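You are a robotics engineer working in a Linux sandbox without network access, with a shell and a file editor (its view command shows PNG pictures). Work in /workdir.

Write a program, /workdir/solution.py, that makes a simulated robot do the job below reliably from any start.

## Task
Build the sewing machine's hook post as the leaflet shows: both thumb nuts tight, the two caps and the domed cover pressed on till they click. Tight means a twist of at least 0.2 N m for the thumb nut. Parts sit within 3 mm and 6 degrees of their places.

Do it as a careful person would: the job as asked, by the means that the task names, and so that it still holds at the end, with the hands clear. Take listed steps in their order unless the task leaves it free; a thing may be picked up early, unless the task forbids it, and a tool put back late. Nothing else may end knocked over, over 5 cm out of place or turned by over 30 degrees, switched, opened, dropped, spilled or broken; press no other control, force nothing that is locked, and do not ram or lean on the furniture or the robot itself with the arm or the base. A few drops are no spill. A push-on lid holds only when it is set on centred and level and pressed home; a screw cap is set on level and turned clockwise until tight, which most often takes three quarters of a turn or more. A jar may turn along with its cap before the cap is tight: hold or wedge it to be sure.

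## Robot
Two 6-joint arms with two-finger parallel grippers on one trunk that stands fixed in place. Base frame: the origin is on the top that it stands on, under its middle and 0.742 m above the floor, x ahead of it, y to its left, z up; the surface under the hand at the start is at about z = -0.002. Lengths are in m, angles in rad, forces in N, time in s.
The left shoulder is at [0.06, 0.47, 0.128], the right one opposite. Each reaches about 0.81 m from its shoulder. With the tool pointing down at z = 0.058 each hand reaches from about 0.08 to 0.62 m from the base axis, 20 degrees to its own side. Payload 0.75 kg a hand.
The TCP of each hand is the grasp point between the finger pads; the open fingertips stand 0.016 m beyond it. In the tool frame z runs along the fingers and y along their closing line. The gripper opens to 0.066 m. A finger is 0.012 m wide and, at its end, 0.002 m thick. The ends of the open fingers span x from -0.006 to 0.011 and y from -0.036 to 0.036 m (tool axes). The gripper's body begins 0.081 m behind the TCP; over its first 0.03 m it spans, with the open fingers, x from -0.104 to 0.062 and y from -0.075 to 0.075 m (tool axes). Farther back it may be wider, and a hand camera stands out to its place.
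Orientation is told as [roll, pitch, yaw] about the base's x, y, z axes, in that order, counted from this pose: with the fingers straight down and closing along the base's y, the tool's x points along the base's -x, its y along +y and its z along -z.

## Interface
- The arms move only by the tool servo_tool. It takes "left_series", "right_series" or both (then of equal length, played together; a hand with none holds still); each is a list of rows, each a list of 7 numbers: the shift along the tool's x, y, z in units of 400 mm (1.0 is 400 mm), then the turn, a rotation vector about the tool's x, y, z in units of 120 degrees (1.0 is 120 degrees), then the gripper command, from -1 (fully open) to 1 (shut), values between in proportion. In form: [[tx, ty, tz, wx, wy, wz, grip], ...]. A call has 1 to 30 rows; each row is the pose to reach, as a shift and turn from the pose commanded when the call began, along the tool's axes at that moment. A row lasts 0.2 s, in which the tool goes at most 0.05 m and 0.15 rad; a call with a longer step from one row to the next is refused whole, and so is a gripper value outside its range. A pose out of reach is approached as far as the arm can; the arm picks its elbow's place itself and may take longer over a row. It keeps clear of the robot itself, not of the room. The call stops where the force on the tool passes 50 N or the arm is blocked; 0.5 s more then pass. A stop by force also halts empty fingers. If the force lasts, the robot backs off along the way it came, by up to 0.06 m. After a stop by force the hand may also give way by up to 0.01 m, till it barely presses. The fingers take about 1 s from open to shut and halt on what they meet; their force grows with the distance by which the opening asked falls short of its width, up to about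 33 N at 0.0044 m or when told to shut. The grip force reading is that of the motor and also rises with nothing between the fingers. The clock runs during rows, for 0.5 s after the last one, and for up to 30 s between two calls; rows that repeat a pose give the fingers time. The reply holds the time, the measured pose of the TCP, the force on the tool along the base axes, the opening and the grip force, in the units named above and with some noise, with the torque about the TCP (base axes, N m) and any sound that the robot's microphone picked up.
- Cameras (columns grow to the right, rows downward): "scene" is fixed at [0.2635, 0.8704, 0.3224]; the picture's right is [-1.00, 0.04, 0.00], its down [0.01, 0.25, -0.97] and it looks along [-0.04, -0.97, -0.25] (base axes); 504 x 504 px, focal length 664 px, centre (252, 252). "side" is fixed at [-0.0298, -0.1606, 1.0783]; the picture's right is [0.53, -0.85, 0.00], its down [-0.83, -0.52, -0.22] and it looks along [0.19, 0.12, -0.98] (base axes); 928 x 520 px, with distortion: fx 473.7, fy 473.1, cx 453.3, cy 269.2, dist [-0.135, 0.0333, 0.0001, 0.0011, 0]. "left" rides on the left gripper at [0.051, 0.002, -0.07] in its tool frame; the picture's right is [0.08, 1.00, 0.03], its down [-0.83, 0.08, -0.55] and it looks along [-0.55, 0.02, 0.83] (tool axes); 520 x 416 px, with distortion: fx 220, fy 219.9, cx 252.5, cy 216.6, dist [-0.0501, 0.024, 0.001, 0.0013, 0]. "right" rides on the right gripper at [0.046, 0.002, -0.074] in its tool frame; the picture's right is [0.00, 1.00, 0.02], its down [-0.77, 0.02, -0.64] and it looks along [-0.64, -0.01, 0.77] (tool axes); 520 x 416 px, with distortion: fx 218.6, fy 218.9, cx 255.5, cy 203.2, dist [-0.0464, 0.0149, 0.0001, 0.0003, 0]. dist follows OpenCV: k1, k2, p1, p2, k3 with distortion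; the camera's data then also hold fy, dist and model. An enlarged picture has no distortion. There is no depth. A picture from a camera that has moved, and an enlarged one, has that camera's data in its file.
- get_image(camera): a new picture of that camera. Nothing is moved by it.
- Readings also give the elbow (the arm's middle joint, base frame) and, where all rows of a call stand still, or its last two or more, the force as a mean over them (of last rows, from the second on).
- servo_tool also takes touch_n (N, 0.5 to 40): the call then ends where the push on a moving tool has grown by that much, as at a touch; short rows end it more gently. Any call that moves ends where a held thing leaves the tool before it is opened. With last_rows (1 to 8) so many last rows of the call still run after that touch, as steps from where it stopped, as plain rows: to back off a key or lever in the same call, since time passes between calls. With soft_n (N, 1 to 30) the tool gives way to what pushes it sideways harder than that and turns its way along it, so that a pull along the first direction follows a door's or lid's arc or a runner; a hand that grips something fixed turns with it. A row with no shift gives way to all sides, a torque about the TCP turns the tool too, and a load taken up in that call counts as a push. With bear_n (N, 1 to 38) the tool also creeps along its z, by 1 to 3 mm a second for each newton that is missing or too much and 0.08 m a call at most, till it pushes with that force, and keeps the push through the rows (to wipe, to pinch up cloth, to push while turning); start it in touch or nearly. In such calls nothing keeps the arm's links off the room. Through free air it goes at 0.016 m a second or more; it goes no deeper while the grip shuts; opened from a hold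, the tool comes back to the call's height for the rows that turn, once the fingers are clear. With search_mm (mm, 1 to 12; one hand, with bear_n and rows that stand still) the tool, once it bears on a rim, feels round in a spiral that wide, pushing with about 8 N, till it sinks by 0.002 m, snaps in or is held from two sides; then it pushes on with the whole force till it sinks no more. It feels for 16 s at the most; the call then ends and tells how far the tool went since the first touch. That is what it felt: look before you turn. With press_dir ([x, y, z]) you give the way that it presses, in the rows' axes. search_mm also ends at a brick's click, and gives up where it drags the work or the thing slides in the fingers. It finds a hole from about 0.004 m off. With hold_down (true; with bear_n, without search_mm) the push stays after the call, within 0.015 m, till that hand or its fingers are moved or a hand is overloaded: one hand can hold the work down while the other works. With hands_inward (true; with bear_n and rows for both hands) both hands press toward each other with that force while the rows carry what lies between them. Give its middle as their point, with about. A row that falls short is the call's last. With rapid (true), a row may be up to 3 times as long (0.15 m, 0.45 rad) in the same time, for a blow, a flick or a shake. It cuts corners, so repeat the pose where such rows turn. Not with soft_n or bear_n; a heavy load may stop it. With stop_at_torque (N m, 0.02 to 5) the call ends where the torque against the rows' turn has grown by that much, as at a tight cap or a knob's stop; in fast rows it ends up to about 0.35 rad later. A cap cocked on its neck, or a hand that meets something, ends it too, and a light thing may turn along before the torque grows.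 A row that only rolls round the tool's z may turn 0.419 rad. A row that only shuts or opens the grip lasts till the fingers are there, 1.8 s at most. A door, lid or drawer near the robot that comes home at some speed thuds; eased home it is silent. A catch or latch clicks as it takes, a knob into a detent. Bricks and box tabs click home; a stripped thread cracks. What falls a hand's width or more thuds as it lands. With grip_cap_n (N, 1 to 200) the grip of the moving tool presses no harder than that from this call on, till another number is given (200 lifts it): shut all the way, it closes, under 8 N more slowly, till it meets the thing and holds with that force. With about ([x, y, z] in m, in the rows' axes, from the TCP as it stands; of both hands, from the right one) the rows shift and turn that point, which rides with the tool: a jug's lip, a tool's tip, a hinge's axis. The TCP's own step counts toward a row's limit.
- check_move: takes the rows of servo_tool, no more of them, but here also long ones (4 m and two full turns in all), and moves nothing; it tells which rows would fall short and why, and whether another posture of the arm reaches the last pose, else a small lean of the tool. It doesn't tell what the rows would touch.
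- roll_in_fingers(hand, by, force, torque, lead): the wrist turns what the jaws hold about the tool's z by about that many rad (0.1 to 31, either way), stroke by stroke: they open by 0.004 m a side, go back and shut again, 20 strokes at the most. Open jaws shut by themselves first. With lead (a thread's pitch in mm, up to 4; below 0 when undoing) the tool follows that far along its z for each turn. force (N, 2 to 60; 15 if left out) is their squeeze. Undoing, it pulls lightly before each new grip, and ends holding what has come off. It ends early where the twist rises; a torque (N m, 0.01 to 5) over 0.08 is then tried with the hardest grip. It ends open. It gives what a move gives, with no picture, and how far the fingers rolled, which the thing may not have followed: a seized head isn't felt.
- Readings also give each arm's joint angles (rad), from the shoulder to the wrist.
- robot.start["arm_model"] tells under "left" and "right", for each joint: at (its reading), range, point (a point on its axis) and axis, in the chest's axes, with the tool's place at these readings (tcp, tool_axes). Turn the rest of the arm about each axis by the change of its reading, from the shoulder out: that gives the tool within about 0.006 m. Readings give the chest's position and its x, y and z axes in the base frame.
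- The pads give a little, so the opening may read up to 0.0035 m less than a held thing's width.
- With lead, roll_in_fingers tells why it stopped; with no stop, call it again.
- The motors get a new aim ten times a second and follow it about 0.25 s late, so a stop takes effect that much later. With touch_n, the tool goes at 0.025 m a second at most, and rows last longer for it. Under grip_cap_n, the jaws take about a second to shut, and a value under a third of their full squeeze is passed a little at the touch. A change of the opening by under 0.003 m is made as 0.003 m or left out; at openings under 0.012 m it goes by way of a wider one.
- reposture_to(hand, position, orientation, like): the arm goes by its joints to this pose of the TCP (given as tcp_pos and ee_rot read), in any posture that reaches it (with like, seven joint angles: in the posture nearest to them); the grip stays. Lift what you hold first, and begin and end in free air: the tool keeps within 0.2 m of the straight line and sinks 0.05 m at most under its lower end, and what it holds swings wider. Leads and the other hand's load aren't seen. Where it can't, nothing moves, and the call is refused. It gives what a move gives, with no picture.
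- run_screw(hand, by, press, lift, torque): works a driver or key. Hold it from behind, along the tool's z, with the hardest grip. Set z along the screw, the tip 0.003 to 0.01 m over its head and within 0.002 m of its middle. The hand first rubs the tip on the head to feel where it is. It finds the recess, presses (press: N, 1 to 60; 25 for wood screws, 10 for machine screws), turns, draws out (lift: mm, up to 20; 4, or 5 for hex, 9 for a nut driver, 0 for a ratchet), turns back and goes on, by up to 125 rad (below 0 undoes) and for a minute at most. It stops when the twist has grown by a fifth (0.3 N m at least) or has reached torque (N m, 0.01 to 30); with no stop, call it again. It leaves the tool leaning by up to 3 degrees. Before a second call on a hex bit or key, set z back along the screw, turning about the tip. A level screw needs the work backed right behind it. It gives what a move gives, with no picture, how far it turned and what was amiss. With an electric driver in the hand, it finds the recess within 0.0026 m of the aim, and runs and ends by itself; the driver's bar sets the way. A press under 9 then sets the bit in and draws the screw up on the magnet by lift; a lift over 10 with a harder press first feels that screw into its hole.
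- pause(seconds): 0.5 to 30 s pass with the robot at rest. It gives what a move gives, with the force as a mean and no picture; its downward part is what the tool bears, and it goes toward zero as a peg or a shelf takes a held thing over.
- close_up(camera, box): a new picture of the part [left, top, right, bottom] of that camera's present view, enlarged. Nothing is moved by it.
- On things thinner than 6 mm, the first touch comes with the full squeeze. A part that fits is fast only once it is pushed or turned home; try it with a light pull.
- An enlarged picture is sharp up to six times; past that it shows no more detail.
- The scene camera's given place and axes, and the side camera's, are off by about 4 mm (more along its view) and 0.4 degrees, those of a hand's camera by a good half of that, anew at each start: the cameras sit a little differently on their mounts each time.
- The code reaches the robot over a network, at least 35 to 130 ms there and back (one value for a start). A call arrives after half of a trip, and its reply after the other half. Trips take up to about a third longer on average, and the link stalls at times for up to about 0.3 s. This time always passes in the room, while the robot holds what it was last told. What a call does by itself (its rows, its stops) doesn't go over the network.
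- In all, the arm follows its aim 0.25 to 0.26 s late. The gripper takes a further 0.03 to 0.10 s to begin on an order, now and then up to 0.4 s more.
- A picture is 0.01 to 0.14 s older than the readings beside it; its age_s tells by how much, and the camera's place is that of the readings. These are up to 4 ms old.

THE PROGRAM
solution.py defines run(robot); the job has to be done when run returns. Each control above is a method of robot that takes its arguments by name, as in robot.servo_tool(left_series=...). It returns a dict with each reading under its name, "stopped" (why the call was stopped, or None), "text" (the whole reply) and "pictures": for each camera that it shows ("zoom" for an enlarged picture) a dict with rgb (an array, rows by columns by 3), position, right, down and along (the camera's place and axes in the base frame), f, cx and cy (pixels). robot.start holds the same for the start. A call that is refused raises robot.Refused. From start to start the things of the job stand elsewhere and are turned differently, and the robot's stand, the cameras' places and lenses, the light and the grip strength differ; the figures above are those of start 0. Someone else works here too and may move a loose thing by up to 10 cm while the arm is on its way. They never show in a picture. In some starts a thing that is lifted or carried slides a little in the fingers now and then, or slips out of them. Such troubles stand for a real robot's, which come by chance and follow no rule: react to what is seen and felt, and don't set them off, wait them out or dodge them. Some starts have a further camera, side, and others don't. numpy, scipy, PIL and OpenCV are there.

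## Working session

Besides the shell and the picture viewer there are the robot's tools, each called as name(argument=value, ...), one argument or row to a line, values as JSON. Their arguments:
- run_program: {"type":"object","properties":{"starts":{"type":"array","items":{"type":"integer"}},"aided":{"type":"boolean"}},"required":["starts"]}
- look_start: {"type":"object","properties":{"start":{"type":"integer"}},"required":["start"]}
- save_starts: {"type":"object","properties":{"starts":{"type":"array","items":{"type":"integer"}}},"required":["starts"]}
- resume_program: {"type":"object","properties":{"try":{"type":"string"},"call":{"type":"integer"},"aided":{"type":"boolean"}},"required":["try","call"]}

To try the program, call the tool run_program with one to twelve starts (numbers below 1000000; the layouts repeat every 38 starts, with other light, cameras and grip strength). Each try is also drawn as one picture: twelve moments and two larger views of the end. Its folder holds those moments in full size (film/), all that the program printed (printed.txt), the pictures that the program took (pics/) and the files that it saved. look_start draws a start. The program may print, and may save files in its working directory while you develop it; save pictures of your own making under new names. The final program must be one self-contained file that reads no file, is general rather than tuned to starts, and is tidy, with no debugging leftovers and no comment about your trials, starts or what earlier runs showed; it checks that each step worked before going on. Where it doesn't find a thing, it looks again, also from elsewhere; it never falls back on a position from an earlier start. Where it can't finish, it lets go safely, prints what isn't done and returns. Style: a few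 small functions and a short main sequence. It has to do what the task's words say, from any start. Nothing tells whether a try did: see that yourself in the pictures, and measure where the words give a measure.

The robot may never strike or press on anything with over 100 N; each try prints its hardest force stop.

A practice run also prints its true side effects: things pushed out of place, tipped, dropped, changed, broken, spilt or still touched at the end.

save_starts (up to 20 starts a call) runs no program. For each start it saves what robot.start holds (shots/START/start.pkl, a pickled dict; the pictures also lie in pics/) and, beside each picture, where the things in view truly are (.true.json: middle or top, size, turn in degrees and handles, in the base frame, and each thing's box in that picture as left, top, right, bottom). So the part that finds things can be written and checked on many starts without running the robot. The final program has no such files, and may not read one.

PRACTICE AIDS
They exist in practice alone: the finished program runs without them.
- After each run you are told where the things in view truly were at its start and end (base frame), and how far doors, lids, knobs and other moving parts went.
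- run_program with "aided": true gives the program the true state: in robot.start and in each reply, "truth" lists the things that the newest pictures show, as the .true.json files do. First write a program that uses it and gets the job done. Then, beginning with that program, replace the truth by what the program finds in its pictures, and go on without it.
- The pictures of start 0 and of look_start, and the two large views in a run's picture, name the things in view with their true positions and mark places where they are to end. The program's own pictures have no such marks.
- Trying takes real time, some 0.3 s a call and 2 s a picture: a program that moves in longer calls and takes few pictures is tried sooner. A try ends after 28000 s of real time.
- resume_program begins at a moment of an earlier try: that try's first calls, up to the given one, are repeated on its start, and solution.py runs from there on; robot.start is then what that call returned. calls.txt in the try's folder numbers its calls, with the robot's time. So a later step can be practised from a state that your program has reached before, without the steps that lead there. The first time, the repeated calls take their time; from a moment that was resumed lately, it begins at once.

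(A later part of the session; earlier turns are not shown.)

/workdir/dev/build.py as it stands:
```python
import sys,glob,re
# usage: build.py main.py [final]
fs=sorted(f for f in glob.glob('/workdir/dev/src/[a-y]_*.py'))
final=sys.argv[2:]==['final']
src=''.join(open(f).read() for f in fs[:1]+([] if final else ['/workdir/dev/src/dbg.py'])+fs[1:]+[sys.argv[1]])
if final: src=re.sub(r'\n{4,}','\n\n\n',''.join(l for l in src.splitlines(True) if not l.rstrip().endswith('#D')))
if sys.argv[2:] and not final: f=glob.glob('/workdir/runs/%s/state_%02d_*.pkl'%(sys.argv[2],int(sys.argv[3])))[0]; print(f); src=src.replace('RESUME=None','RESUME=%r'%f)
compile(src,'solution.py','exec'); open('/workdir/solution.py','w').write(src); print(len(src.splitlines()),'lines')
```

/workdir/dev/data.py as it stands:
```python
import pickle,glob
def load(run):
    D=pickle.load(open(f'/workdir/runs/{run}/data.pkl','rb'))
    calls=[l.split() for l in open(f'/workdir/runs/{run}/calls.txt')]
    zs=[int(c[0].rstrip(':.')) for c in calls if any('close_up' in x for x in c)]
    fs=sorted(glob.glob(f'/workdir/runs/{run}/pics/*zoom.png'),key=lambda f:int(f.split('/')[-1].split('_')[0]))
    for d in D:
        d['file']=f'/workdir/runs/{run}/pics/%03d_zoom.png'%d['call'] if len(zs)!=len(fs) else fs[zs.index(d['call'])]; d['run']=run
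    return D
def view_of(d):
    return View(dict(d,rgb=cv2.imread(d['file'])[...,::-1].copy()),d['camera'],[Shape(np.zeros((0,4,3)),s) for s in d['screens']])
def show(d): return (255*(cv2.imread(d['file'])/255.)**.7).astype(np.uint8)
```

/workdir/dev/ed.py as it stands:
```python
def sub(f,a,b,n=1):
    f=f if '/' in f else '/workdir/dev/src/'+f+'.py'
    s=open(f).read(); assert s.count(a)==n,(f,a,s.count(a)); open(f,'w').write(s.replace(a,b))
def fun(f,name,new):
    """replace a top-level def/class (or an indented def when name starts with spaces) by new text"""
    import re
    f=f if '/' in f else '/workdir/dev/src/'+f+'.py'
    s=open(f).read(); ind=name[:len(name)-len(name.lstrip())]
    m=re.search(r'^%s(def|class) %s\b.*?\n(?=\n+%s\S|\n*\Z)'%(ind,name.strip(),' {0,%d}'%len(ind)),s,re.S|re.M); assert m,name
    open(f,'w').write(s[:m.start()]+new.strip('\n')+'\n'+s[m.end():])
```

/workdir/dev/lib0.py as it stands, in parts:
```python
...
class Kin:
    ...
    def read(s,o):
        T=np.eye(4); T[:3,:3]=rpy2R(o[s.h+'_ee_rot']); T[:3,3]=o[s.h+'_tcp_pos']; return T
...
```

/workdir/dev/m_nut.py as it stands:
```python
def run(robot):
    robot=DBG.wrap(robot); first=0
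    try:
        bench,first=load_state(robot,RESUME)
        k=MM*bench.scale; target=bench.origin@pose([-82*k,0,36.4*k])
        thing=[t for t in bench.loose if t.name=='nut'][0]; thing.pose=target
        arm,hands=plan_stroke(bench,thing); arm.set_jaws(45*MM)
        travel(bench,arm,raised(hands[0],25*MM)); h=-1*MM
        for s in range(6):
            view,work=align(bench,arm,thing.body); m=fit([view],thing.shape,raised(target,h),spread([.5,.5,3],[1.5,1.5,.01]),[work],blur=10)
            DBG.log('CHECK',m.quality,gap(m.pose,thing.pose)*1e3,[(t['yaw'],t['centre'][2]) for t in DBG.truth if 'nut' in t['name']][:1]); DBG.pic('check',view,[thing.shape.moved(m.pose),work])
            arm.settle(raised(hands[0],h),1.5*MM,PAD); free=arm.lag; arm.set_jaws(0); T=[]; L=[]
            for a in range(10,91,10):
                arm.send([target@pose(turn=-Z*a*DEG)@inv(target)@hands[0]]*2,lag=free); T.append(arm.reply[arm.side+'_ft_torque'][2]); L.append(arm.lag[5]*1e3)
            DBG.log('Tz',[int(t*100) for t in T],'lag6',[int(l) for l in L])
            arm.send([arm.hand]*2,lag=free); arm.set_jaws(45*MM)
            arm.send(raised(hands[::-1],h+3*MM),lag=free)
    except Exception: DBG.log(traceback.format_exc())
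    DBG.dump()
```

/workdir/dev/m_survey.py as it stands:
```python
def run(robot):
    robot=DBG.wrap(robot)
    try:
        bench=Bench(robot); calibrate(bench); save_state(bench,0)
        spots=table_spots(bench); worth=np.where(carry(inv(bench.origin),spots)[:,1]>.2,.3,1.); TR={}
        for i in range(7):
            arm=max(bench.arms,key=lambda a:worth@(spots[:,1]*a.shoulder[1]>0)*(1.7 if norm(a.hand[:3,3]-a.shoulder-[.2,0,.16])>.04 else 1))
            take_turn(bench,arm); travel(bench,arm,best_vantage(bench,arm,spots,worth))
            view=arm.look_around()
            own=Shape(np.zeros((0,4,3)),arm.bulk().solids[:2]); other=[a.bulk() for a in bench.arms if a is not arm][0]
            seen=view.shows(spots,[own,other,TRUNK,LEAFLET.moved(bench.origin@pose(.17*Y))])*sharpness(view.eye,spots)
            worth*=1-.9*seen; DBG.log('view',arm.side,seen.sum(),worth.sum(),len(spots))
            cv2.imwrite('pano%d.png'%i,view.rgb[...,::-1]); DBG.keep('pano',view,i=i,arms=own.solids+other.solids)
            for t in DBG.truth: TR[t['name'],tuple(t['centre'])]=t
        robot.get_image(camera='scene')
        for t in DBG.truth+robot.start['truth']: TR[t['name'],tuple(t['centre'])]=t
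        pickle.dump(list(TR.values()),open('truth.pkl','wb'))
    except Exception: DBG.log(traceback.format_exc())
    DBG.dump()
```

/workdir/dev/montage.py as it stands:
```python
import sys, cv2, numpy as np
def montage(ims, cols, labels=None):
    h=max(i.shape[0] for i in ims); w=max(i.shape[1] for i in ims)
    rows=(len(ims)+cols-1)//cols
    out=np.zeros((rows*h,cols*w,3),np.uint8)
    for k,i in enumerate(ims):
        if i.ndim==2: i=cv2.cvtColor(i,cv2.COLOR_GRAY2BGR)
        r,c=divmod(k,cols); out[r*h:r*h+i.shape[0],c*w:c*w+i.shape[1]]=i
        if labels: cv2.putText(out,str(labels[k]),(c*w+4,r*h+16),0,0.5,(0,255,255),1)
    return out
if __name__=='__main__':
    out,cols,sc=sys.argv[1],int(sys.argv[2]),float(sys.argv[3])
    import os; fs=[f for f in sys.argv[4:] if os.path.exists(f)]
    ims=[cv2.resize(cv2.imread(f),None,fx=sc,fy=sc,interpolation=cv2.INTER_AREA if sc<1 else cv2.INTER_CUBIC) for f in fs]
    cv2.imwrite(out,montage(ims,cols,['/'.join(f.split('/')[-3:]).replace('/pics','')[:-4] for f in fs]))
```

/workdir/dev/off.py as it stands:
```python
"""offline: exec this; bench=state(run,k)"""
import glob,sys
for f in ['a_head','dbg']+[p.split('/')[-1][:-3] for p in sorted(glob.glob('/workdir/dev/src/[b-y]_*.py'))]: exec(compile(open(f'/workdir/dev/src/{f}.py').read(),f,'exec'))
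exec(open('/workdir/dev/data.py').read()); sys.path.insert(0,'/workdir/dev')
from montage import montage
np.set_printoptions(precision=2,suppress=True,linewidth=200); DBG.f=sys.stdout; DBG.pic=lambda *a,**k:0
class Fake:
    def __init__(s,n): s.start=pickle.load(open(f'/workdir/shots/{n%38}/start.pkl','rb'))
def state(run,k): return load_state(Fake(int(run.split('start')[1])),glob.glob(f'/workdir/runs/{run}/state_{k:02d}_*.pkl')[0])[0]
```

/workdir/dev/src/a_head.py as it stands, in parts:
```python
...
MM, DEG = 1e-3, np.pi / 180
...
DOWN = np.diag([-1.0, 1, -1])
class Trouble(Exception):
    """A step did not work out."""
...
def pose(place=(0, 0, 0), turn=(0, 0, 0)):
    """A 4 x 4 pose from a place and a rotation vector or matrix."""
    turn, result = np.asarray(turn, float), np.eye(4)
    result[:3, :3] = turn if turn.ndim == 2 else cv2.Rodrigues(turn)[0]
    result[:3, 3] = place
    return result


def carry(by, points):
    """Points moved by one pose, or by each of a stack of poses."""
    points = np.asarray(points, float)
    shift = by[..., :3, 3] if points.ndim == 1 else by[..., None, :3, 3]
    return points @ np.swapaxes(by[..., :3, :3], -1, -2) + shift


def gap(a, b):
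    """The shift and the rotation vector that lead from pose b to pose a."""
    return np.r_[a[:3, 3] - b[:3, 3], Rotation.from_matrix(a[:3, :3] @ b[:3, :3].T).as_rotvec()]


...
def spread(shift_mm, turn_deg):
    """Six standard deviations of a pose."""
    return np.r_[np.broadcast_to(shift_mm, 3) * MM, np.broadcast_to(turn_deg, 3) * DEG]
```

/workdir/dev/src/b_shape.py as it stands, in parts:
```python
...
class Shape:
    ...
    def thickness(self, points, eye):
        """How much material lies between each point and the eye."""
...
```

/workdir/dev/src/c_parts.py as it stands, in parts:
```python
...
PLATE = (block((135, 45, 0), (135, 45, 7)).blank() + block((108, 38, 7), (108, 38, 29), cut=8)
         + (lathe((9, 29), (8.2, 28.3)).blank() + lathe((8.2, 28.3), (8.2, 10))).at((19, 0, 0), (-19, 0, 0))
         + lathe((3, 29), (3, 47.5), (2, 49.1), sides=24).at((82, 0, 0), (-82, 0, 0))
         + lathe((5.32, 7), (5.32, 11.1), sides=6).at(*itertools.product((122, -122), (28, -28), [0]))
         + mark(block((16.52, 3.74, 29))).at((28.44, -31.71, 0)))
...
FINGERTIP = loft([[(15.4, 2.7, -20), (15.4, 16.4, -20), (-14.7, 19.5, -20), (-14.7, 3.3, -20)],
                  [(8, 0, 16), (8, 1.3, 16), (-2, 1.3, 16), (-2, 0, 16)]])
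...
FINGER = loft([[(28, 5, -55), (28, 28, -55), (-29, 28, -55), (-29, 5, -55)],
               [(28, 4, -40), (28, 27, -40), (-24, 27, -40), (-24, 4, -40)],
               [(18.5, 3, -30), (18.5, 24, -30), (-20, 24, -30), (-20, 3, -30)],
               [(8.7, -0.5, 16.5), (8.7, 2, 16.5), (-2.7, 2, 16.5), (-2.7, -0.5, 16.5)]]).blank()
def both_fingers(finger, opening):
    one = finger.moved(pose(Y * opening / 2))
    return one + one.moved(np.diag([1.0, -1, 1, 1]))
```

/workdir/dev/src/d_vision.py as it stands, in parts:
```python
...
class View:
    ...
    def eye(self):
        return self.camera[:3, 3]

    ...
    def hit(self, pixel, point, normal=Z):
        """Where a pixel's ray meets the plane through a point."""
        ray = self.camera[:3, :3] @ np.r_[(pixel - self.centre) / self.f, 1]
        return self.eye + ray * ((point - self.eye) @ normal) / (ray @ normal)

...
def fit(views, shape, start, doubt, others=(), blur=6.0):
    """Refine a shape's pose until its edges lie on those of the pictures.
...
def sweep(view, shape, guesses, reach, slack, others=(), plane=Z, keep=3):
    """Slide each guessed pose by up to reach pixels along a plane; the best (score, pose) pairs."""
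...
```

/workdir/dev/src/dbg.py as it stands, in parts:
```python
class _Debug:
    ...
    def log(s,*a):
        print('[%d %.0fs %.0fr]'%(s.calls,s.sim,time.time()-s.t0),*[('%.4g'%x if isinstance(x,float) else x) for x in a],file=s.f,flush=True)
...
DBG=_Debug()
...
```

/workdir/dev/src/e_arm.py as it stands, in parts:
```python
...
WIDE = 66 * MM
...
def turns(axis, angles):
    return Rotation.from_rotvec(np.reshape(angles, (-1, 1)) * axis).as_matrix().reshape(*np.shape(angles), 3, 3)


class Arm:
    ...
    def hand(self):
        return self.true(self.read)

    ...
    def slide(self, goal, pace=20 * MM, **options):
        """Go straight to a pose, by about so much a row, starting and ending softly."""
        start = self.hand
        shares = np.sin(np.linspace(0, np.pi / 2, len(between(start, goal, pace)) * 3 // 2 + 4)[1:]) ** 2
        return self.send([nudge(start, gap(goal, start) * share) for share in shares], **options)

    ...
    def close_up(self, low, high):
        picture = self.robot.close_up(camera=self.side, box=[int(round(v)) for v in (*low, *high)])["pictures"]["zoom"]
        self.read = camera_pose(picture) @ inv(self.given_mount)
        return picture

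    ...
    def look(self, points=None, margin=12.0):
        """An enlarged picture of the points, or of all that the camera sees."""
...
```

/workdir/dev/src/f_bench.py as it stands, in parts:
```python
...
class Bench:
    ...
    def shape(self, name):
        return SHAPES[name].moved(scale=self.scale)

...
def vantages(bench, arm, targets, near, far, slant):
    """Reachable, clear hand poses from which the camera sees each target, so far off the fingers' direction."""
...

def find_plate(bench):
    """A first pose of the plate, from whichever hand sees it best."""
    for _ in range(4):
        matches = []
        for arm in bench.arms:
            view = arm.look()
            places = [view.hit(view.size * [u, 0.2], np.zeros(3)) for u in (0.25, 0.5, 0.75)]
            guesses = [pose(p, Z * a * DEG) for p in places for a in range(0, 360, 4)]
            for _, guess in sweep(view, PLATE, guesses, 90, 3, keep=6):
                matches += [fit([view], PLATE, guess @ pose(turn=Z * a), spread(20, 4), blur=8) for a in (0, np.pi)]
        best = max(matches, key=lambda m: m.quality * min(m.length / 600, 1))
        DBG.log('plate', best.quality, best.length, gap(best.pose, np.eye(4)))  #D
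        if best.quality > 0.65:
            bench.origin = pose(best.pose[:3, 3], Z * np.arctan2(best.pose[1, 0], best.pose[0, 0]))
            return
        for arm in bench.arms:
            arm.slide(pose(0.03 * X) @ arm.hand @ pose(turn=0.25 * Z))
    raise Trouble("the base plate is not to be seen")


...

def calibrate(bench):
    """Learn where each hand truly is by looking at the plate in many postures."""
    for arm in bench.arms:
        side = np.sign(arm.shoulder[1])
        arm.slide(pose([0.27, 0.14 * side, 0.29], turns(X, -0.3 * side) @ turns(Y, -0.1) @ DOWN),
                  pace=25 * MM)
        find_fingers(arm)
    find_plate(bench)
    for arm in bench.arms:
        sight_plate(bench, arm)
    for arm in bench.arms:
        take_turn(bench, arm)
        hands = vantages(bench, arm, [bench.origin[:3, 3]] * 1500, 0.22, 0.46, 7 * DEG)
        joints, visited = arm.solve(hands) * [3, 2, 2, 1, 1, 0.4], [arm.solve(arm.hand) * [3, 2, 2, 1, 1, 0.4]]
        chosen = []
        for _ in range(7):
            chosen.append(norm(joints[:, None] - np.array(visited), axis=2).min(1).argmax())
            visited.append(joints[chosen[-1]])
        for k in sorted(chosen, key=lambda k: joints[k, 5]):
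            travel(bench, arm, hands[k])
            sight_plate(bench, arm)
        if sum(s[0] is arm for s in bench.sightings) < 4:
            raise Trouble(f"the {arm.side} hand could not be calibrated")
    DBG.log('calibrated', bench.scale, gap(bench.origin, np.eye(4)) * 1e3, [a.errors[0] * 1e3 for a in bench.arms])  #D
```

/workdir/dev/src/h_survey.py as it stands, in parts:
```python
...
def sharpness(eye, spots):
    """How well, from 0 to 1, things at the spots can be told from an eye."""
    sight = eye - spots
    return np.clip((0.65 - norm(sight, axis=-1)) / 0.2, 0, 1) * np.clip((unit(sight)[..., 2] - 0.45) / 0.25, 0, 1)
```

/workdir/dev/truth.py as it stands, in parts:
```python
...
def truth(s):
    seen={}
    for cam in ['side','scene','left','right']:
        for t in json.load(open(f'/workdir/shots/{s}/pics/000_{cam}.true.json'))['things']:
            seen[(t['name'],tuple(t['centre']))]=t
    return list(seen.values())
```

View /tmp/m2.jpg

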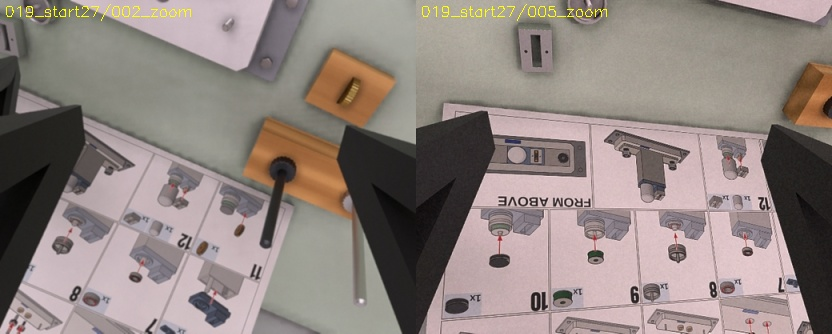

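```bash
cd /workdir; cat > /tmp/e.py <<'E'
exec(open('/workdir/dev/ed.py').read())
fun('e_arm','    look_around','''
    def look_around(self):
        """All that the camera sees, pieced together from nine enlarged pictures at one exposure."""
        size, whole = np.array(self.lens["rgb"].shape[1::-1]), {key: 3 * self.lens[key] for key in ("f", "cx", "cy")}
        canvas = np.zeros((*3 * size[::-1], 3), np.uint8)
        for corner, share in [((0, 0), 1), *((c, 0.36) for c in itertools.product((0, 0.32, 0.64), repeat=2))]:
            tile = self.close_up(size * corner, size * corner + share * size)
            k = whole["f"] / tile["f"]
            warp = np.c_[k * np.eye(2), [whole[key] - 0.5 - k * (tile[key] - 0.5) for key in ("cx", "cy")]]
            piece, cover = (cv2.warpAffine(image, warp, 3 * size) for image in (tile["rgb"], np.ones(tile["rgb"].shape[:2])))
            piece, old = piece[cover > 0.99], canvas[cover > 0.99]
            canvas[cover > 0.99] = piece if share == 1 else np.minimum(piece * old.mean(0) / piece.mean(0) + 0.5, 255)
        return self.view(dict(whole, rgb=canvas))
''')
fun('f_bench','find_fingers','''
def find_fingers(arm):
    """Correct the camera's place on the hand by where it sees the fingertips."""
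    tips = both_fingers(FINGERTIP, arm.opening)
    view = arm.look(carry(arm.hand, tips.edges[tips.edges[:, 0, 2] > 0, 0]))
    view.screens, ahead = [], view.camera[:3, 2]
    guesses = sweep(view, tips, [pose(ahead * d * MM) @ arm.hand for d in range(-8, 9)], 40, 3, plane=ahead)
    match = max((fit([view], tips, guess, spread(2.5, 0.15)) for _, guess in guesses), key=lambda m: m.quality)
    DBG.log('fingers', arm.side, match.quality, gap(inv(arm.hand) @ match.pose, np.eye(4)) * 1e3)  #D
    if match.quality > 0.55:
        arm.mount = inv(match.pose) @ view.camera
    arm.seen_mount = arm.mount
''')
fun('h_survey','best_vantage','''
def best_vantage(bench, arm, spots, worth):
    """The hand pose that shows most of the spots, by their worth, from above and from near."""
    hands = vantages(bench, arm, bench.random.choice(spots, 600, p=worth / worth.sum()), 0.24, 0.44, 35 * DEG)
    if not len(hands):
        raise Trouble("there is nowhere to look from")
    cameras = hands @ arm.mount
    x, y, z = np.moveaxis(carry(inv(cameras), spots), -1, 0)
    seen = (abs(x) < 1.05 * z) & (abs(y) < 0.8 * z)
    seen[seen] = both_fingers(FINGER, WIDE - 8 * MM).thickness(carry(inv(hands), spots)[seen], arm.mount[:3, 3]) < MM
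    return hands[((seen * sharpness(cameras[:, None, :3, 3], spots)) @ worth).argmax()]
''')
E
python3 /tmp/e.py; python3 - <<'E'
import pickle,numpy as np
np.set_printoptions(precision=2,suppress=True,linewidth=200)
A=np.array([[*s['left_tcp_pos'],*s['right_tcp_pos'],*s['left_ee_rot'],*s['right_ee_rot']] for s in (pickle.load(open(f'/workdir/shots/{n}/start.pkl','rb')) for n in range(38))])
print(A.min(0),A.max(0)); print(A[:,1],A[:,4])
E
grep -n "screens" dev/src/*.py | cut -c1-120
```

```text
[ 0.27 -0.    0.2   0.28 -0.47  0.2  -0.    0.01 -0.01 -0.02  0.01 -0.  ] [0.42 0.48 0.33 0.45 0.   0.35 0.02 0.02 0.   0.   0.02 0.01]
[ 0.05  0.01  0.12  0.33  0.22  0.11  0.16  0.29  0.06  0.02  0.16 -0.    0.21  0.14  0.37  0.48  0.28  0.1   0.28  0.17  0.47  0.05  0.15  0.47  0.07  0.29  0.47  0.35  0.14  0.06  0.24  0.05  0.01
  0.13  0.05  0.16  0.07  0.13] [-0.31 -0.33 -0.16 -0.09 -0.08 -0.17 -0.13  0.   -0.37 -0.32 -0.07 -0.45 -0.1  -0.12 -0.01 -0.47 -0.06 -0.21 -0.04 -0.08 -0.34 -0.22 -0.15 -0.43 -0.17 -0.05 -0.43 -0.01 -0.11 -0.17 -0.1  -0.17 -0.33
 -0.11 -0.22 -0.13 -0.2  -0.21]
dev/src/d_vision.py:6:    def __init__(self, picture, camera, screens=()):
dev/src/d_vision.py:10:        self.screens = [s.moved(inv(camera)) for s in screens]
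dev/src/d_vision.py:33:        for screen in self.screens:
dev/src/dbg.py:21:        s.data.append(dict(tag=tag,call=s.calls,f=view.f,cx=view.centre[0]+.5,cy=view.centre[1]+.5,cam
dev/src/f_bench.py:136:    view.screens, ahead = [], view.camera[:3, 2]
```

```bash
cd /workdir; cat > /tmp/e.py <<'E'
exec(open('/workdir/dev/ed.py').read())
sub('f_bench','''    for arm in bench.arms:
        side = np.sign''','''    for arm in sorted(bench.arms, key=lambda arm: abs(arm.hand[1, 3])):
        side = np.sign''')
sub('/workdir/dev/m_survey.py','range(7)','range(6)')
E
python3 /tmp/e.py; python3 dev/build.py dev/m_survey.py
```

```text
1219 lines
```

run_program(
  starts=[1,2,3,5,7,11,15,27],
  aided=true,
)

```text
start 1: the program ran to its end; ended at 156 s after 123 calls; force stops 0; side effects: none; picture: runs/020_start1/film.png
truly, at the start (base frame, m): flanged bush middle [0.34, 0.195, 0.008], turned -110.0 degrees; short feed shaft middle [0.333, -0.281, 0.071], turned -9.0 degrees; flanged bush middle [0.348, 0.046, 0.008], turned 102.0 degrees; long hook shaft middle [0.316, -0.2, 0.081], turned 125.0 degrees; post column middle [0.339, 0.359, 0.054], turned -98.0 degrees; head plate middle [0.473, -0.346, 0.01], turned -175.0 degrees; ball bearing middle [0.173, 0.013, -0.002], turned 21.0 degrees; rotary hook middle [0.157, 0.248, 0.008], turned 49.0 degrees; green bobbin middle [0.37, -0.113, 0.0], turned -14.0 degrees; feed wheel middle [0.19, -0.265, 0.014], turned -99.0 degrees; thumb nut middle [0.23, 0.325, 0.007], turned -144.0 degrees; thumb nut middle [0.229, 0.267, 0.007], turned 60.0 degrees; bobbin cap middle [0.335, -0.416, -0.001], turned -149.0 degrees; needle plate cap middle [0.121, 0.066, 0.002], turned -151.0 degrees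; domed cover middle [0.19, 0.375, 0.016], turned 175.0 degrees; shaft block middle [0.324, -0.241, 0.01], turned 102.0 degrees
truly, at the end (base frame, m): flanged bush middle [0.34, 0.195, 0.008], turned -110.0 degrees; short feed shaft middle [0.333, -0.281, 0.071], turned -9.0 degrees; flanged bush middle [0.348, 0.046, 0.008], turned 102.0 degrees; long hook shaft middle [0.316, -0.2, 0.081], turned 125.0 degrees; post column middle [0.339, 0.359, 0.054], turned -98.0 degrees; head plate middle [0.473, -0.346, 0.01], turned -175.0 degrees; ball bearing middle [0.173, 0.013, -0.002], turned 21.0 degrees; rotary hook middle [0.157, 0.248, 0.008], turned 49.0 degrees; green bobbin middle [0.37, -0.113, 0.0], turned -14.0 degrees; feed wheel middle [0.19, -0.265, 0.014], turned -99.0 degrees; thumb nut middle [0.23, 0.325, 0.007], turned -144.0 degrees; thumb nut middle [0.229, 0.267, 0.007], turned 60.0 degrees; bobbin cap middle [0.335, -0.416, -0.001], turned -149.0 degrees; needle plate cap middle [0.121, 0.066, 0.002], turned -151.0 degrees; domed cover middle [0.19, 0.375, 0.016], turned 175.0 degrees; shaft block middle [0.324, -0.241, 0.01], turned 102.0 degrees

start 2: the program ran to its end; ended at 136 s after 118 calls; force stops 0; side effects: none; picture: runs/020_start2/film.png
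truly, at the start (base frame, m): flanged bush middle [0.438, 0.053, 0.01], turned 22.0 degrees; short feed shaft middle [0.456, -0.299, 0.069], turned -13.0 degrees; flanged bush middle [0.211, 0.356, 0.01], turned -82.0 degrees; long hook shaft middle [0.493, -0.368, 0.078], turned 168.0 degrees; post column middle [0.463, 0.406, 0.053], turned -101.0 degrees; head plate middle [0.333, -0.081, 0.012], turned -72.0 degrees; ball bearing middle [0.441, -0.113, 0.0], turned -117.0 degrees; rotary hook middle [0.265, 0.515, 0.01], turned -96.0 degrees; green bobbin middle [0.337, 0.554, 0.002], turned -157.0 degrees; feed wheel middle [0.359, 0.281, 0.015], turned 88.0 degrees; thumb nut middle [0.232, 0.26, 0.009], turned 66.0 degrees; thumb nut middle [0.331, 0.404, 0.009], turned -1.0 degrees; bobbin cap middle [0.169, -0.208, 0.001], turned -92.0 degrees; needle plate cap middle [0.457, 0.124, 0.004], turned 60.0 degrees; domed cover middle [0.259, 0.002, 0.017], turned -137.0 degrees; slotted block middle [0.36, 0.28, 0.004], turned -92.0 degrees
truly, at the end (base frame, m): flanged bush middle [0.438, 0.053, 0.01], turned 22.0 degrees; short feed shaft middle [0.456, -0.299, 0.069], turned -13.0 degrees; flanged bush middle [0.211, 0.356, 0.01], turned -82.0 degrees; long hook shaft middle [0.493, -0.368, 0.078], turned 168.0 degrees; post column middle [0.463, 0.406, 0.053], turned -101.0 degrees; head plate middle [0.333, -0.081, 0.012], turned -72.0 degrees; ball bearing middle [0.441, -0.113, 0.0], turned -117.0 degrees; rotary hook middle [0.265, 0.515, 0.01], turned -96.0 degrees; green bobbin middle [0.337, 0.554, 0.002], turned -157.0 degrees; feed wheel middle [0.359, 0.281, 0.015], turned 88.0 degrees; thumb nut middle [0.232, 0.26, 0.009], turned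 66.0 degrees; thumb nut middle [0.331, 0.404, 0.009], turned -1.0 degrees; bobbin cap middle [0.169, -0.208, 0.001], turned -92.0 degrees; needle plate cap middle [0.457, 0.124, 0.004], turned 60.0 degrees; domed cover middle [0.259, 0.002, 0.017], turned -137.0 degrees; slotted block middle [0.36, 0.28, 0.004], turned -92.0 degrees

start 3: the program ran to its end; ended at 150 s after 120 calls; force stops 0; side effects: none; picture: runs/020_start3/film.png
truly, at the start (base frame, m): flanged bush middle [0.168, 0.262, 0.003], turned 69.0 degrees; short feed shaft middle [0.343, 0.28, 0.06], turned -177.0 degrees; flanged bush middle [0.391, 0.004, 0.003], turned 153.0 degrees; long hook shaft middle [0.368, 0.351, 0.068], turned 34.0 degrees; post column middle [0.481, -0.351, 0.044], turned -62.0 degrees; head plate middle [0.423, -0.205, 0.004], turned 16.0 degrees; ball bearing middle [0.157, -0.355, -0.006], turned 7.0 degrees; rotary hook middle [0.21, 0.057, 0.003], turned 39.0 degrees; green bobbin middle [0.231, -0.104, -0.005], turned 86.0 degrees; feed wheel middle [0.172, 0.157, 0.008], turned 121.0 degrees; thumb nut middle [0.256, -0.034, 0.002], turned 143.0 degrees; thumb nut middle [0.18, 0.38, 0.002], turned -56.0 degrees; bobbin cap middle [0.145, -0.118, -0.006], turned -136.0 degrees; needle plate cap middle [0.24, 0.343, -0.003], turned -109.0 degrees; domed cover middle [0.257, -0.217, 0.01], turned 168.0 degrees; shaft block middle [0.355, 0.316, 0.004], turned -109.0 degrees
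truly, at the end (base frame, m): flanged bush middle [0.168, 0.262, 0.003], turned 69.0 degrees; short feed shaft middle [0.343, 0.28, 0.06], turned -177.0 degrees; flanged bush middle [0.391, 0.004, 0.003], turned 153.0 degrees; long hook shaft middle [0.368, 0.351, 0.068], turned 34.0 degrees; post column middle [0.481, -0.351, 0.044], turned -62.0 degrees; head plate middle [0.423, -0.205, 0.004], turned 16.0 degrees; ball bearing middle [0.157, -0.355, -0.006], turned 7.0 degrees; rotary hook middle [0.21, 0.057, 0.003], turned 39.0 degrees; green bobbin middle [0.231, -0.104, -0.005], turned 86.0 degrees; feed wheel middle [0.172, 0.157, 0.008], turned 121.0 degrees; thumb nut middle [0.256, -0.034, 0.002], turned 143.0 degrees; thumb nut middle [0.18, 0.38, 0.002], turned -56.0 degrees; bobbin cap middle [0.145, -0.118, -0.006], turned -136.0 degrees; needle plate cap middle [0.24, 0.343, -0.003], turned -109.0 degrees; domed cover middle [0.257, -0.217, 0.01], turned 168.0 degrees; shaft block middle [0.355, 0.316, 0.004], turned -109.0 degrees

start 5: the program ran to its end; ended at 144 s after 118 calls; force stops 0; side effects: none; picture: runs/020_start5/film.png
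truly, at the start (base frame, m): flanged bush middle [0.289, 0.169, 0.014], turned 24.0 degrees; short feed shaft middle [0.445, -0.295, 0.077], turned 173.0 degrees; flanged bush middle [0.225, -0.048, 0.014], turned 111.0 degrees; long hook shaft middle [0.425, -0.214, 0.087], turned -13.0 degrees; post column middle [0.496, 0.363, 0.06], turned -100.0 degrees; head plate middle [0.477, -0.079, 0.015], turned 82.0 degrees; ball bearing middle [0.266, 0.006, 0.003], turned 64.0 degrees; rotary hook middle [0.238, 0.192, 0.014], turned -176.0 degrees; green bobbin middle [0.323, -0.351, 0.005], turned -32.0 degrees; feed wheel middle [0.289, -0.129, 0.019], turned 1.0 degrees; thumb nut middle [0.47, 0.131, 0.013], turned -172.0 degrees; thumb nut middle [0.338, 0.418, 0.013], turned 159.0 degrees; bobbin cap middle [0.094, -0.057, 0.004], turned 62.0 degrees; needle plate cap middle [0.48, 0.19, 0.007], turned 29.0 degrees; domed cover middle [0.211, 0.11, 0.021], turned 78.0 degrees; slotted block middle [0.289, -0.131, 0.007], turned -179.0 degrees
truly, at the end (base frame, m): flanged bush middle [0.289, 0.169, 0.014], turned 24.0 degrees; short feed shaft middle [0.445, -0.295, 0.077], turned 173.0 degrees; flanged bush middle [0.225, -0.048, 0.014], turned 111.0 degrees; long hook shaft middle [0.425, -0.214, 0.087], turned -13.0 degrees; post column middle [0.496, 0.363, 0.06], turned -100.0 degrees; head plate middle [0.477, -0.079, 0.015], turned 82.0 degrees; ball bearing middle [0.266, 0.006, 0.003], turned 64.0 degrees; rotary hook middle [0.238, 0.192, 0.014], turned -176.0 degrees; green bobbin middle [0.323, -0.351, 0.005], turned -32.0 degrees; feed wheel middle [0.289, -0.129, 0.019], turned 1.0 degrees; thumb nut middle [0.47, 0.131, 0.013], turned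 -172.0 degrees; thumb nut middle [0.338, 0.418, 0.013], turned 159.0 degrees; bobbin cap middle [0.094, -0.057, 0.004], turned 62.0 degrees; needle plate cap middle [0.48, 0.19, 0.007], turned 29.0 degrees; domed cover middle [0.211, 0.11, 0.021], turned 78.0 degrees; leaflet middle [0.638, 0.088, 0.132], turned -90.0 degrees

start 7: the program ran to its end; ended at 137 s after 119 calls; force stops 0; side effects: none; picture: runs/020_start7/film.png
truly, at the start (base frame, m): flanged bush middle [0.218, 0.249, 0.014], turned -26.0 degrees; short feed shaft middle [0.463, 0.208, 0.078], turned 86.0 degrees; flanged bush middle [0.485, 0.444, 0.014], turned 51.0 degrees; long hook shaft middle [0.485, 0.289, 0.087], turned 118.0 degrees; post column middle [0.356, -0.17, 0.06], turned 71.0 degrees; head plate middle [0.26, -0.374, 0.016], turned -172.0 degrees; ball bearing middle [-0.002, -0.256, 0.004], turned -126.0 degrees; rotary hook middle [0.4, 0.03, 0.014], turned -2.0 degrees; green bobbin middle [0.191, 0.125, 0.006], turned 77.0 degrees; feed wheel middle [0.324, 0.304, 0.02], turned 112.0 degrees; thumb nut middle [0.241, -0.238, 0.013], turned -167.0 degrees; thumb nut middle [0.265, 0.113, 0.013], turned -141.0 degrees; bobbin cap middle [0.131, -0.023, 0.005], turned -2.0 degrees; needle plate cap middle [0.369, 0.461, 0.008], turned 148.0 degrees; domed cover middle [0.121, -0.095, 0.022], turned -70.0 degrees; slotted block middle [0.326, 0.305, 0.007], turned -71.0 degrees
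truly, at the end (base frame, m): flanged bush middle [0.218, 0.249, 0.014], turned -26.0 degrees; short feed shaft middle [0.463, 0.208, 0.078], turned 86.0 degrees; flanged bush middle [0.485, 0.444, 0.014], turned 51.0 degrees; long hook shaft middle [0.485, 0.289, 0.087], turned 118.0 degrees; post column middle [0.356, -0.17, 0.06], turned 71.0 degrees; head plate middle [0.26, -0.374, 0.016], turned -172.0 degrees; ball bearing middle [-0.002, -0.256, 0.004], turned -126.0 degrees; rotary hook middle [0.4, 0.03, 0.014], turned -2.0 degrees; green bobbin middle [0.191, 0.125, 0.006], turned 77.0 degrees; feed wheel middle [0.324, 0.304, 0.02], turned 112.0 degrees; thumb nut middle [0.241, -0.238, 0.013], turned -167.0 degrees; thumb nut middle [0.265, 0.113, 0.013], turned -141.0 degrees; bobbin cap middle [0.131, -0.023, 0.005], turned -2.0 degrees; needle plate cap middle [0.369, 0.461, 0.008], turned 148.0 degrees; domed cover middle [0.121, -0.095, 0.022], turned -70.0 degrees; leaflet middle [0.594, 0.031, 0.14], turned -105.0 degrees

start 11: the program ran to its end; ended at 28 s after 20 calls; force stops 0; side effects: none; picture: runs/020_start11/film.png
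truly, at the start (base frame, m): flanged bush middle [0.085, 0.33, 0.012], turned 135.0 degrees; short feed shaft middle [0.344, -0.154, 0.072], turned -123.0 degrees; flanged bush middle [0.06, 0.134, 0.012], turned 178.0 degrees; long hook shaft middle [0.346, -0.233, 0.081], turned 150.0 degrees; post column middle [0.282, 0.281, 0.056], turned 110.0 degrees; head plate middle [0.198, 0.171, 0.014], turned 109.0 degrees; ball bearing middle [0.165, -0.323, 0.002], turned -147.0 degrees; rotary hook middle [0.027, 0.183, 0.012], turned -156.0 degrees; green bobbin middle [0.184, -0.238, 0.004], turned -180.0 degrees; feed wheel middle [0.313, 0.022, 0.017], turned 87.0 degrees; thumb nut middle [0.126, -0.058, 0.011], turned -28.0 degrees; thumb nut middle [0.045, 0.258, 0.011], turned -146.0 degrees; bobbin cap middle [0.202, -0.362, 0.003], turned 54.0 degrees; needle plate cap middle [0.314, 0.117, 0.006], turned 97.0 degrees; domed cover middle [0.108, -0.146, 0.019], turned -153.0 degrees; slotted block middle [0.315, 0.022, 0.006], turned -94.0 degrees
truly, at the end (base frame, m): flanged bush middle [0.085, 0.33, 0.012], turned 135.0 degrees; short feed shaft middle [0.344, -0.154, 0.072], turned -123.0 degrees; flanged bush middle [0.06, 0.134, 0.012], turned 178.0 degrees; long hook shaft middle [0.346, -0.233, 0.081], turned 150.0 degrees; post column middle [0.282, 0.281, 0.056], turned 110.0 degrees; head plate middle [0.198, 0.171, 0.014], turned 109.0 degrees; ball bearing middle [0.165, -0.323, 0.002], turned -147.0 degrees; rotary hook middle [0.027, 0.183, 0.012], turned -156.0 degrees; green bobbin middle [0.184, -0.238, 0.004], turned -180.0 degrees; feed wheel middle [0.313, 0.022, 0.017], turned 87.0 degrees; thumb nut middle [0.126, -0.058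, 0.011], turned -28.0 degrees; thumb nut middle [0.045, 0.258, 0.011], turned -146.0 degrees; bobbin cap middle [0.202, -0.362, 0.003], turned 54.0 degrees; needle plate cap middle [0.314, 0.117, 0.006], turned 97.0 degrees; domed cover middle [0.108, -0.146, 0.019], turned -153.0 degrees; leaflet middle [0.487, 0.03, 0.135], turned -84.0 degrees

start 15: the program ran to its end; ended at 136 s after 117 calls; force stops 0; side effects: none; picture: runs/020_start15/film.png
truly, at the start (base frame, m): flanged bush middle [0.157, 0.368, 0.006], turned 32.0 degrees; short feed shaft middle [0.398, 0.437, 0.07], turned -153.0 degrees; flanged bush middle [0.31, 0.396, 0.006], turned 168.0 degrees; long hook shaft middle [0.398, 0.352, 0.08], turned -133.0 degrees; post column middle [0.089, -0.16, 0.053], turned -179.0 degrees; head plate middle [0.536, -0.248, 0.008], turned 153.0 degrees; ball bearing middle [0.335, -0.065, -0.005], turned 88.0 degrees; rotary hook middle [0.205, 0.02, 0.006], turned -45.0 degrees; green bobbin middle [0.269, 0.085, -0.002], turned 40.0 degrees; feed wheel middle [0.415, 0.212, 0.012], turned 92.0 degrees; thumb nut middle [0.101, 0.259, 0.005], turned 73.0 degrees; thumb nut middle [0.502, 0.393, 0.005], turned -69.0 degrees; bobbin cap middle [0.22, 0.171, -0.003], turned 140.0 degrees; needle plate cap middle [0.439, -0.24, -0.001], turned -32.0 degrees; domed cover middle [0.337, -0.154, 0.014], turned 130.0 degrees; shaft block middle [0.398, 0.394, 0.008], turned -90.0 degrees
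truly, at the end (base frame, m): flanged bush middle [0.157, 0.368, 0.006], turned 32.0 degrees; short feed shaft middle [0.398, 0.437, 0.07], turned -153.0 degrees; flanged bush middle [0.31, 0.396, 0.006], turned 168.0 degrees; long hook shaft middle [0.398, 0.352, 0.08], turned -133.0 degrees; post column middle [0.089, -0.16, 0.053], turned -179.0 degrees; head plate middle [0.536, -0.248, 0.008], turned 153.0 degrees; ball bearing middle [0.335, -0.065, -0.005], turned 88.0 degrees; rotary hook middle [0.205, 0.02, 0.006], turned -45.0 degrees; green bobbin middle [0.269, 0.085, -0.002], turned 40.0 degrees; feed wheel middle [0.415, 0.212, 0.012], turned 92.0 degrees; thumb nut middle [0.101, 0.259, 0.005], turned 73.0 degrees; thumb nut middle [0.502, 0.393, 0.005], turned -69.0 degrees; bobbin cap middle [0.22, 0.171, -0.003], turned 140.0 degrees; needle plate cap middle [0.439, -0.24, -0.001], turned -32.0 degrees; domed cover middle [0.337, -0.154, 0.014], turned 130.0 degrees; shaft block middle [0.398, 0.394, 0.008], turned -90.0 degrees

start 27: the program ran to its end; ended at 142 s after 116 calls; force stops 0; side effects: none; picture: runs/020_start27/film.png
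truly, at the start (base frame, m): flanged bush middle [0.446, 0.379, 0.009], turned -36.0 degrees; short feed shaft middle [0.443, 0.151, 0.071], turned -135.0 degrees; flanged bush middle [0.203, 0.096, 0.009], turned -132.0 degrees; long hook shaft middle [0.462, 0.231, 0.081], turned 38.0 degrees; post column middle [0.307, -0.363, 0.055], turned 50.0 degrees; head plate middle [0.184, -0.177, 0.011], turned -134.0 degrees; ball bearing middle [0.137, -0.039, -0.001], turned 70.0 degrees; rotary hook middle [0.327, -0.118, 0.009], turned -60.0 degrees; green bobbin middle [0.109, -0.314, 0.001], turned -53.0 degrees; feed wheel middle [0.357, 0.195, 0.015], turned 73.0 degrees; thumb nut middle [0.286, 0.353, 0.008], turned 62.0 degrees; thumb nut middle [0.397, 0.325, 0.008], turned -114.0 degrees; bobbin cap middle [0.264, 0.231, 0.0], turned -86.0 degrees; needle plate cap middle [0.363, -0.165, 0.003], turned 84.0 degrees; domed cover middle [0.182, -0.289, 0.017], turned -152.0 degrees; leaflet middle [0.559, -0.066, 0.135], turned -104.0 degrees
truly, at the end (base frame, m): flanged bush middle [0.446, 0.379, 0.009], turned -36.0 degrees; short feed shaft middle [0.443, 0.151, 0.071], turned -135.0 degrees; flanged bush middle [0.203, 0.096, 0.009], turned -132.0 degrees; long hook shaft middle [0.462, 0.231, 0.081], turned 38.0 degrees; post column middle [0.307, -0.363, 0.055], turned 50.0 degrees; head plate middle [0.184, -0.177, 0.011], turned -134.0 degrees; ball bearing middle [0.137, -0.039, -0.001], turned 70.0 degrees; rotary hook middle [0.327, -0.118, 0.009], turned -60.0 degrees; green bobbin middle [0.109, -0.314, 0.001], turned -53.0 degrees; feed wheel middle [0.357, 0.195, 0.015], turned 73.0 degrees; thumb nut middle [0.286, 0.353, 0.008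], turned 62.0 degrees; thumb nut middle [0.397, 0.325, 0.008], turned -114.0 degrees; bobbin cap middle [0.264, 0.231, 0.0], turned -86.0 degrees; needle plate cap middle [0.363, -0.165, 0.003], turned 84.0 degrees; domed cover middle [0.182, -0.289, 0.017], turned -152.0 degrees
```

```bash
cd /workdir; for r in runs/020*; do echo $r; grep -E 'fingers|plate|Trace|Trouble' $r/log.txt | cut -c1-60 | tr '\n' ' '; grep sight $r/log.txt | awk '{printf "%.2f ",$6}'; echo; done; python3 dev/montage.py /tmp/m.jpg 3 0.4 runs/020_start2/pano*.png
```

```text
runs/020_start1
[2 3s 3r] fingers left 0.9431 [ 3.75 -0.43 -2.81 -1.66  1.06 [4 7s 5r] fingers right 0.9456 [ 2.39  0.23 -0.27 -0.21 -0.9 [6 7s 7r] plate 0.8031 1104 [ 0.27  0.02  0.01  0.07 -0.08 - 0.81 0.73 0.89 0.85 0.90 0.86 0.83 0.89 0.83 0.84 0.85 0.88 0.85 0.82 0.86 0.92 
runs/020_start11
[2 3s 3r] fingers left 0.9062 [-1.75  0.83  0.76 -1.7  -0.79 [4 9s 6r] fingers right 0.9441 [ 3.41 -0.54 -2.4   0.24 -0.0 [6 9s 9r] plate 0.439 640.8 [ 0.36 -0.19 -0.03  0.12 -0.16   [10 14s 14r] plate 0.4867 1016 [ 0.4   0.04  0.05 -0.15 -0.1 [14 18s 18r] plate 0.4674 1136 [ 0.42  0.12  0.02 -0.08 -0.0 [18 23s 23r] plate 0.5198 937.3 [ 0.43  0.04 -0.01 -0.16 -0. [20 28s 25r] Traceback (most recent call last):     find_plate(bench)   File "solution.py", line 860, in find_plate     raise Trouble("the base plate is not to be seen") <run_path>.Trouble: the base plate is not to be seen 
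runs/020_start15
[2 6s 4r] fingers right 0.8705 [ 0.81  1.52 -0.39 -1.01 -0.3 [4 11s 7r] fingers left 0.9247 [-1.46  0.8  -1.28 -0.01 -1.8 [6 11s 10r] plate 0.8413 1125 [ 0.33  0.11  0.01  0.03  0.02 0.88 0.87 0.87 0.85 0.86 0.80 0.84 0.88 0.90 0.86 0.83 0.88 0.88 0.87 0.85 0.88 
runs/020_start2
[2 2s 2r] fingers left 0.9054 [ 0.09 -0.15  2.09 -2.42  0.07 [4 4s 3r] fingers right 0.927 [ 1.58  0.8   1.32 -0.09 -0.31 [6 4s 6r] plate 0.7593 733 [ 0.35  0.1  -0.01 -0.02  0.04 -1 0.82 0.84 0.76 0.87 0.82 0.81 0.81 0.79 0.88 0.81 0.83 0.83 0.87 0.80 0.85 0.85 
runs/020_start27
[2 3s 3r] fingers right 0.8939 [ 5.15  0.75 -6.38  0.39 -0.8 [4 7s 6r] fingers left 0.9331 [ 3.47  0.96 -1.45 -0.   -0.03 [6 7s 8r] plate 0.8103 997.6 [ 0.28  0.    0.   -0.03 -0.01  0.84 0.88 0.87 0.85 0.86 0.82 0.84 0.88 0.80 0.89 0.89 0.88 0.94 0.88 0.89 0.91 
runs/020_start3
[2 3s 2r] fingers right 0.866 [-2.54  3.58  3.15  0.13 -0.52 [4 7s 6r] fingers left 0.9384 [ 3.57  2.01 -6.83 -1.72 -0.52 [6 7s 9r] plate 0.804 825.4 [ 0.29  0.01 -0.03 -0.01  0.07 - 0.53 0.82 0.82 0.85 0.86 0.85 0.83 0.85 0.82 0.88 0.88 0.84 0.92 0.89 0.88 0.87 
runs/020_start5
[2 2s 2r] fingers left 0.9308 [ 0.51  0.59  1.46  0.91 -1.02 [4 5s 4r] fingers right 0.9295 [ 0.81  1.31  1.94  2.73  0.8 [6 5s 6r] plate 0.8308 908.3 [ 0.36  0.09  0.02  0.03 -0.02  0.87 0.85 0.82 0.83 0.86 0.88 0.83 0.87 0.89 0.87 0.85 0.82 0.85 0.86 0.87 0.87 
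runs/020_start7
[2 3s 3r] fingers right 0.8744 [ 0.64  1.28 -0.49  0.34 -0.3 [4 6s 5r] fingers left 0.9051 [ 3.52  2.91 -1.55 -1.13  0.39 [6 6s 8r] plate 0.8204 926.6 [ 0.32  0.08  0.01 -0.02  0.03  0.85 0.82 0.88 0.77 0.85 0.81 0.81 0.85 0.87 0.86 0.87 0.87 0.92 0.85 0.85 0.90 
```

```bash
cd /workdir
cat > /tmp/e.py <<'E'
exec(open('/workdir/dev/ed.py').read())
fun('f_bench','find_plate','''
def find_plate(bench):
    """A first pose of the plate, from whichever hand sees it best."""
    for pitch, x in (0.1, 0.27), (-0.1, 0.27), (0.25, 0.24), (0, 0.33), (0, 0.2):
        matches = []
        for arm in sorted(bench.arms, key=lambda arm: abs(arm.hand[1, 3])):
            side = np.sign(arm.shoulder[1])
            arm.slide(pose([x, 0.14 * side, 0.29], turns(X, -0.3 * side) @ turns(Y, pitch) @ DOWN), 25 * MM)
            view = arm.look()
            places = [view.hit(view.size * [u, 0.22], np.zeros(3)) for u in (0.25, 0.5, 0.75)]
            guesses = [pose(p, Z * a * DEG) for p in places for a in range(0, 360, 4)]
            for _, guess in sweep(view, PLATE, guesses, 90, 3, keep=6):
                matches += [fit([view], PLATE, guess @ pose(turn=Z * a), spread(20, 4), blur=8) for a in (0, np.pi)]
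        best = max(matches, key=lambda m: m.quality * min(m.length / 600, 1))
        DBG.log('plate', best.quality, best.length, gap(best.pose, np.eye(4)))  #D
        if best.quality > 0.65:
            return pose(best.pose[:3, 3], Z * np.arctan2(best.pose[1, 0], best.pose[0, 0]))
    raise Trouble("the base plate is not to be seen")
''')
s=open('/workdir/dev/src/f_bench.py').read()
a=s.index('    for arm in sorted',s.index('def calibrate')); b=s.index('    find_plate(bench)\n')
s=s[:a]+'    for arm in bench.arms:\n        find_fingers(arm)\n    bench.origin = '+s[b+4:]
open('/workdir/dev/src/f_bench.py','w').write(s)
E
python3 /tmp/e.py; cat > /tmp/t3.py <<'E'
exec(open('/workdir/dev/off.py').read())
for r in sorted(glob.glob('/workdir/runs/0[12][90]_start*/truth.pkl')):
    run=r.split('/')[-2]; b=state(run,0); T=pickle.load(open(r,'rb'))
    for t in T:
        if 'leaflet' in t['name']: c=carry(inv(b.origin),t['centre']); print(run,c*1e3,'front',(c[1]-t['size'][1]/2).round(3),t['size'],t['yaw']-gap(b.origin,np.eye(4))[5]/DEG,b.scale); break
    P=carry(inv(b.origin),[t['centre'] for t in T if 'leaf' not in t['name']]); print('    ',P.min(0)[:2],P.max(0)[:2],(b.level-min(t['foot_top_z'][0] for t in T)).round(4))
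E
python3 /tmp/t3.py; python3 dev/montage.py /tmp/m.jpg 1 0.9 runs/020_start3/pano0.png
```

```text
019_start0 [ 17.42 276.89 127.39] front 0.185 [0.4, 0.183, 0.253] 1.7748013084511456 1.06082153374758
     [-0.38 -0.27] [0.35 0.14] -0.0014
019_start27 [ -6.96 278.64 143.35] front 0.177 [0.442, 0.203, 0.279] 0.5236960082929016 1.0350905201567284
     [-0.41 -0.14] [0.35 0.11] -0.0043
     [-0.36 -0.15] [0.44 0.18] 0.0005
     [-0.33 -0.29] [0.37 0.2 ] -0.004
     [-0.46 -0.18] [0.46 0.15] 0.0057
020_start27 [ -6.92 279.4  143.41] front 0.178 [0.442, 0.203, 0.279] 0.5961135947966199 1.0278873645771889
     [-0.41 -0.14] [0.35 0.11] -0.0044
     [-0.41 -0.21] [0.37 0.14] 0.0002
020_start5 [ -1.93 281.06 132.97] front 0.185 [0.421, 0.193, 0.266] 0.04130934129696584 1.045083050079509
     [-0.33 -0.26] [0.44 0.14] 0.0
020_start7 [-37.41 264.53 141.82] front 0.163 [0.444, 0.204, 0.281] -0.5742701982952099 1.0470511691816828
     [-0.41 -0.24] [0.44 0.09] -0.0018
```

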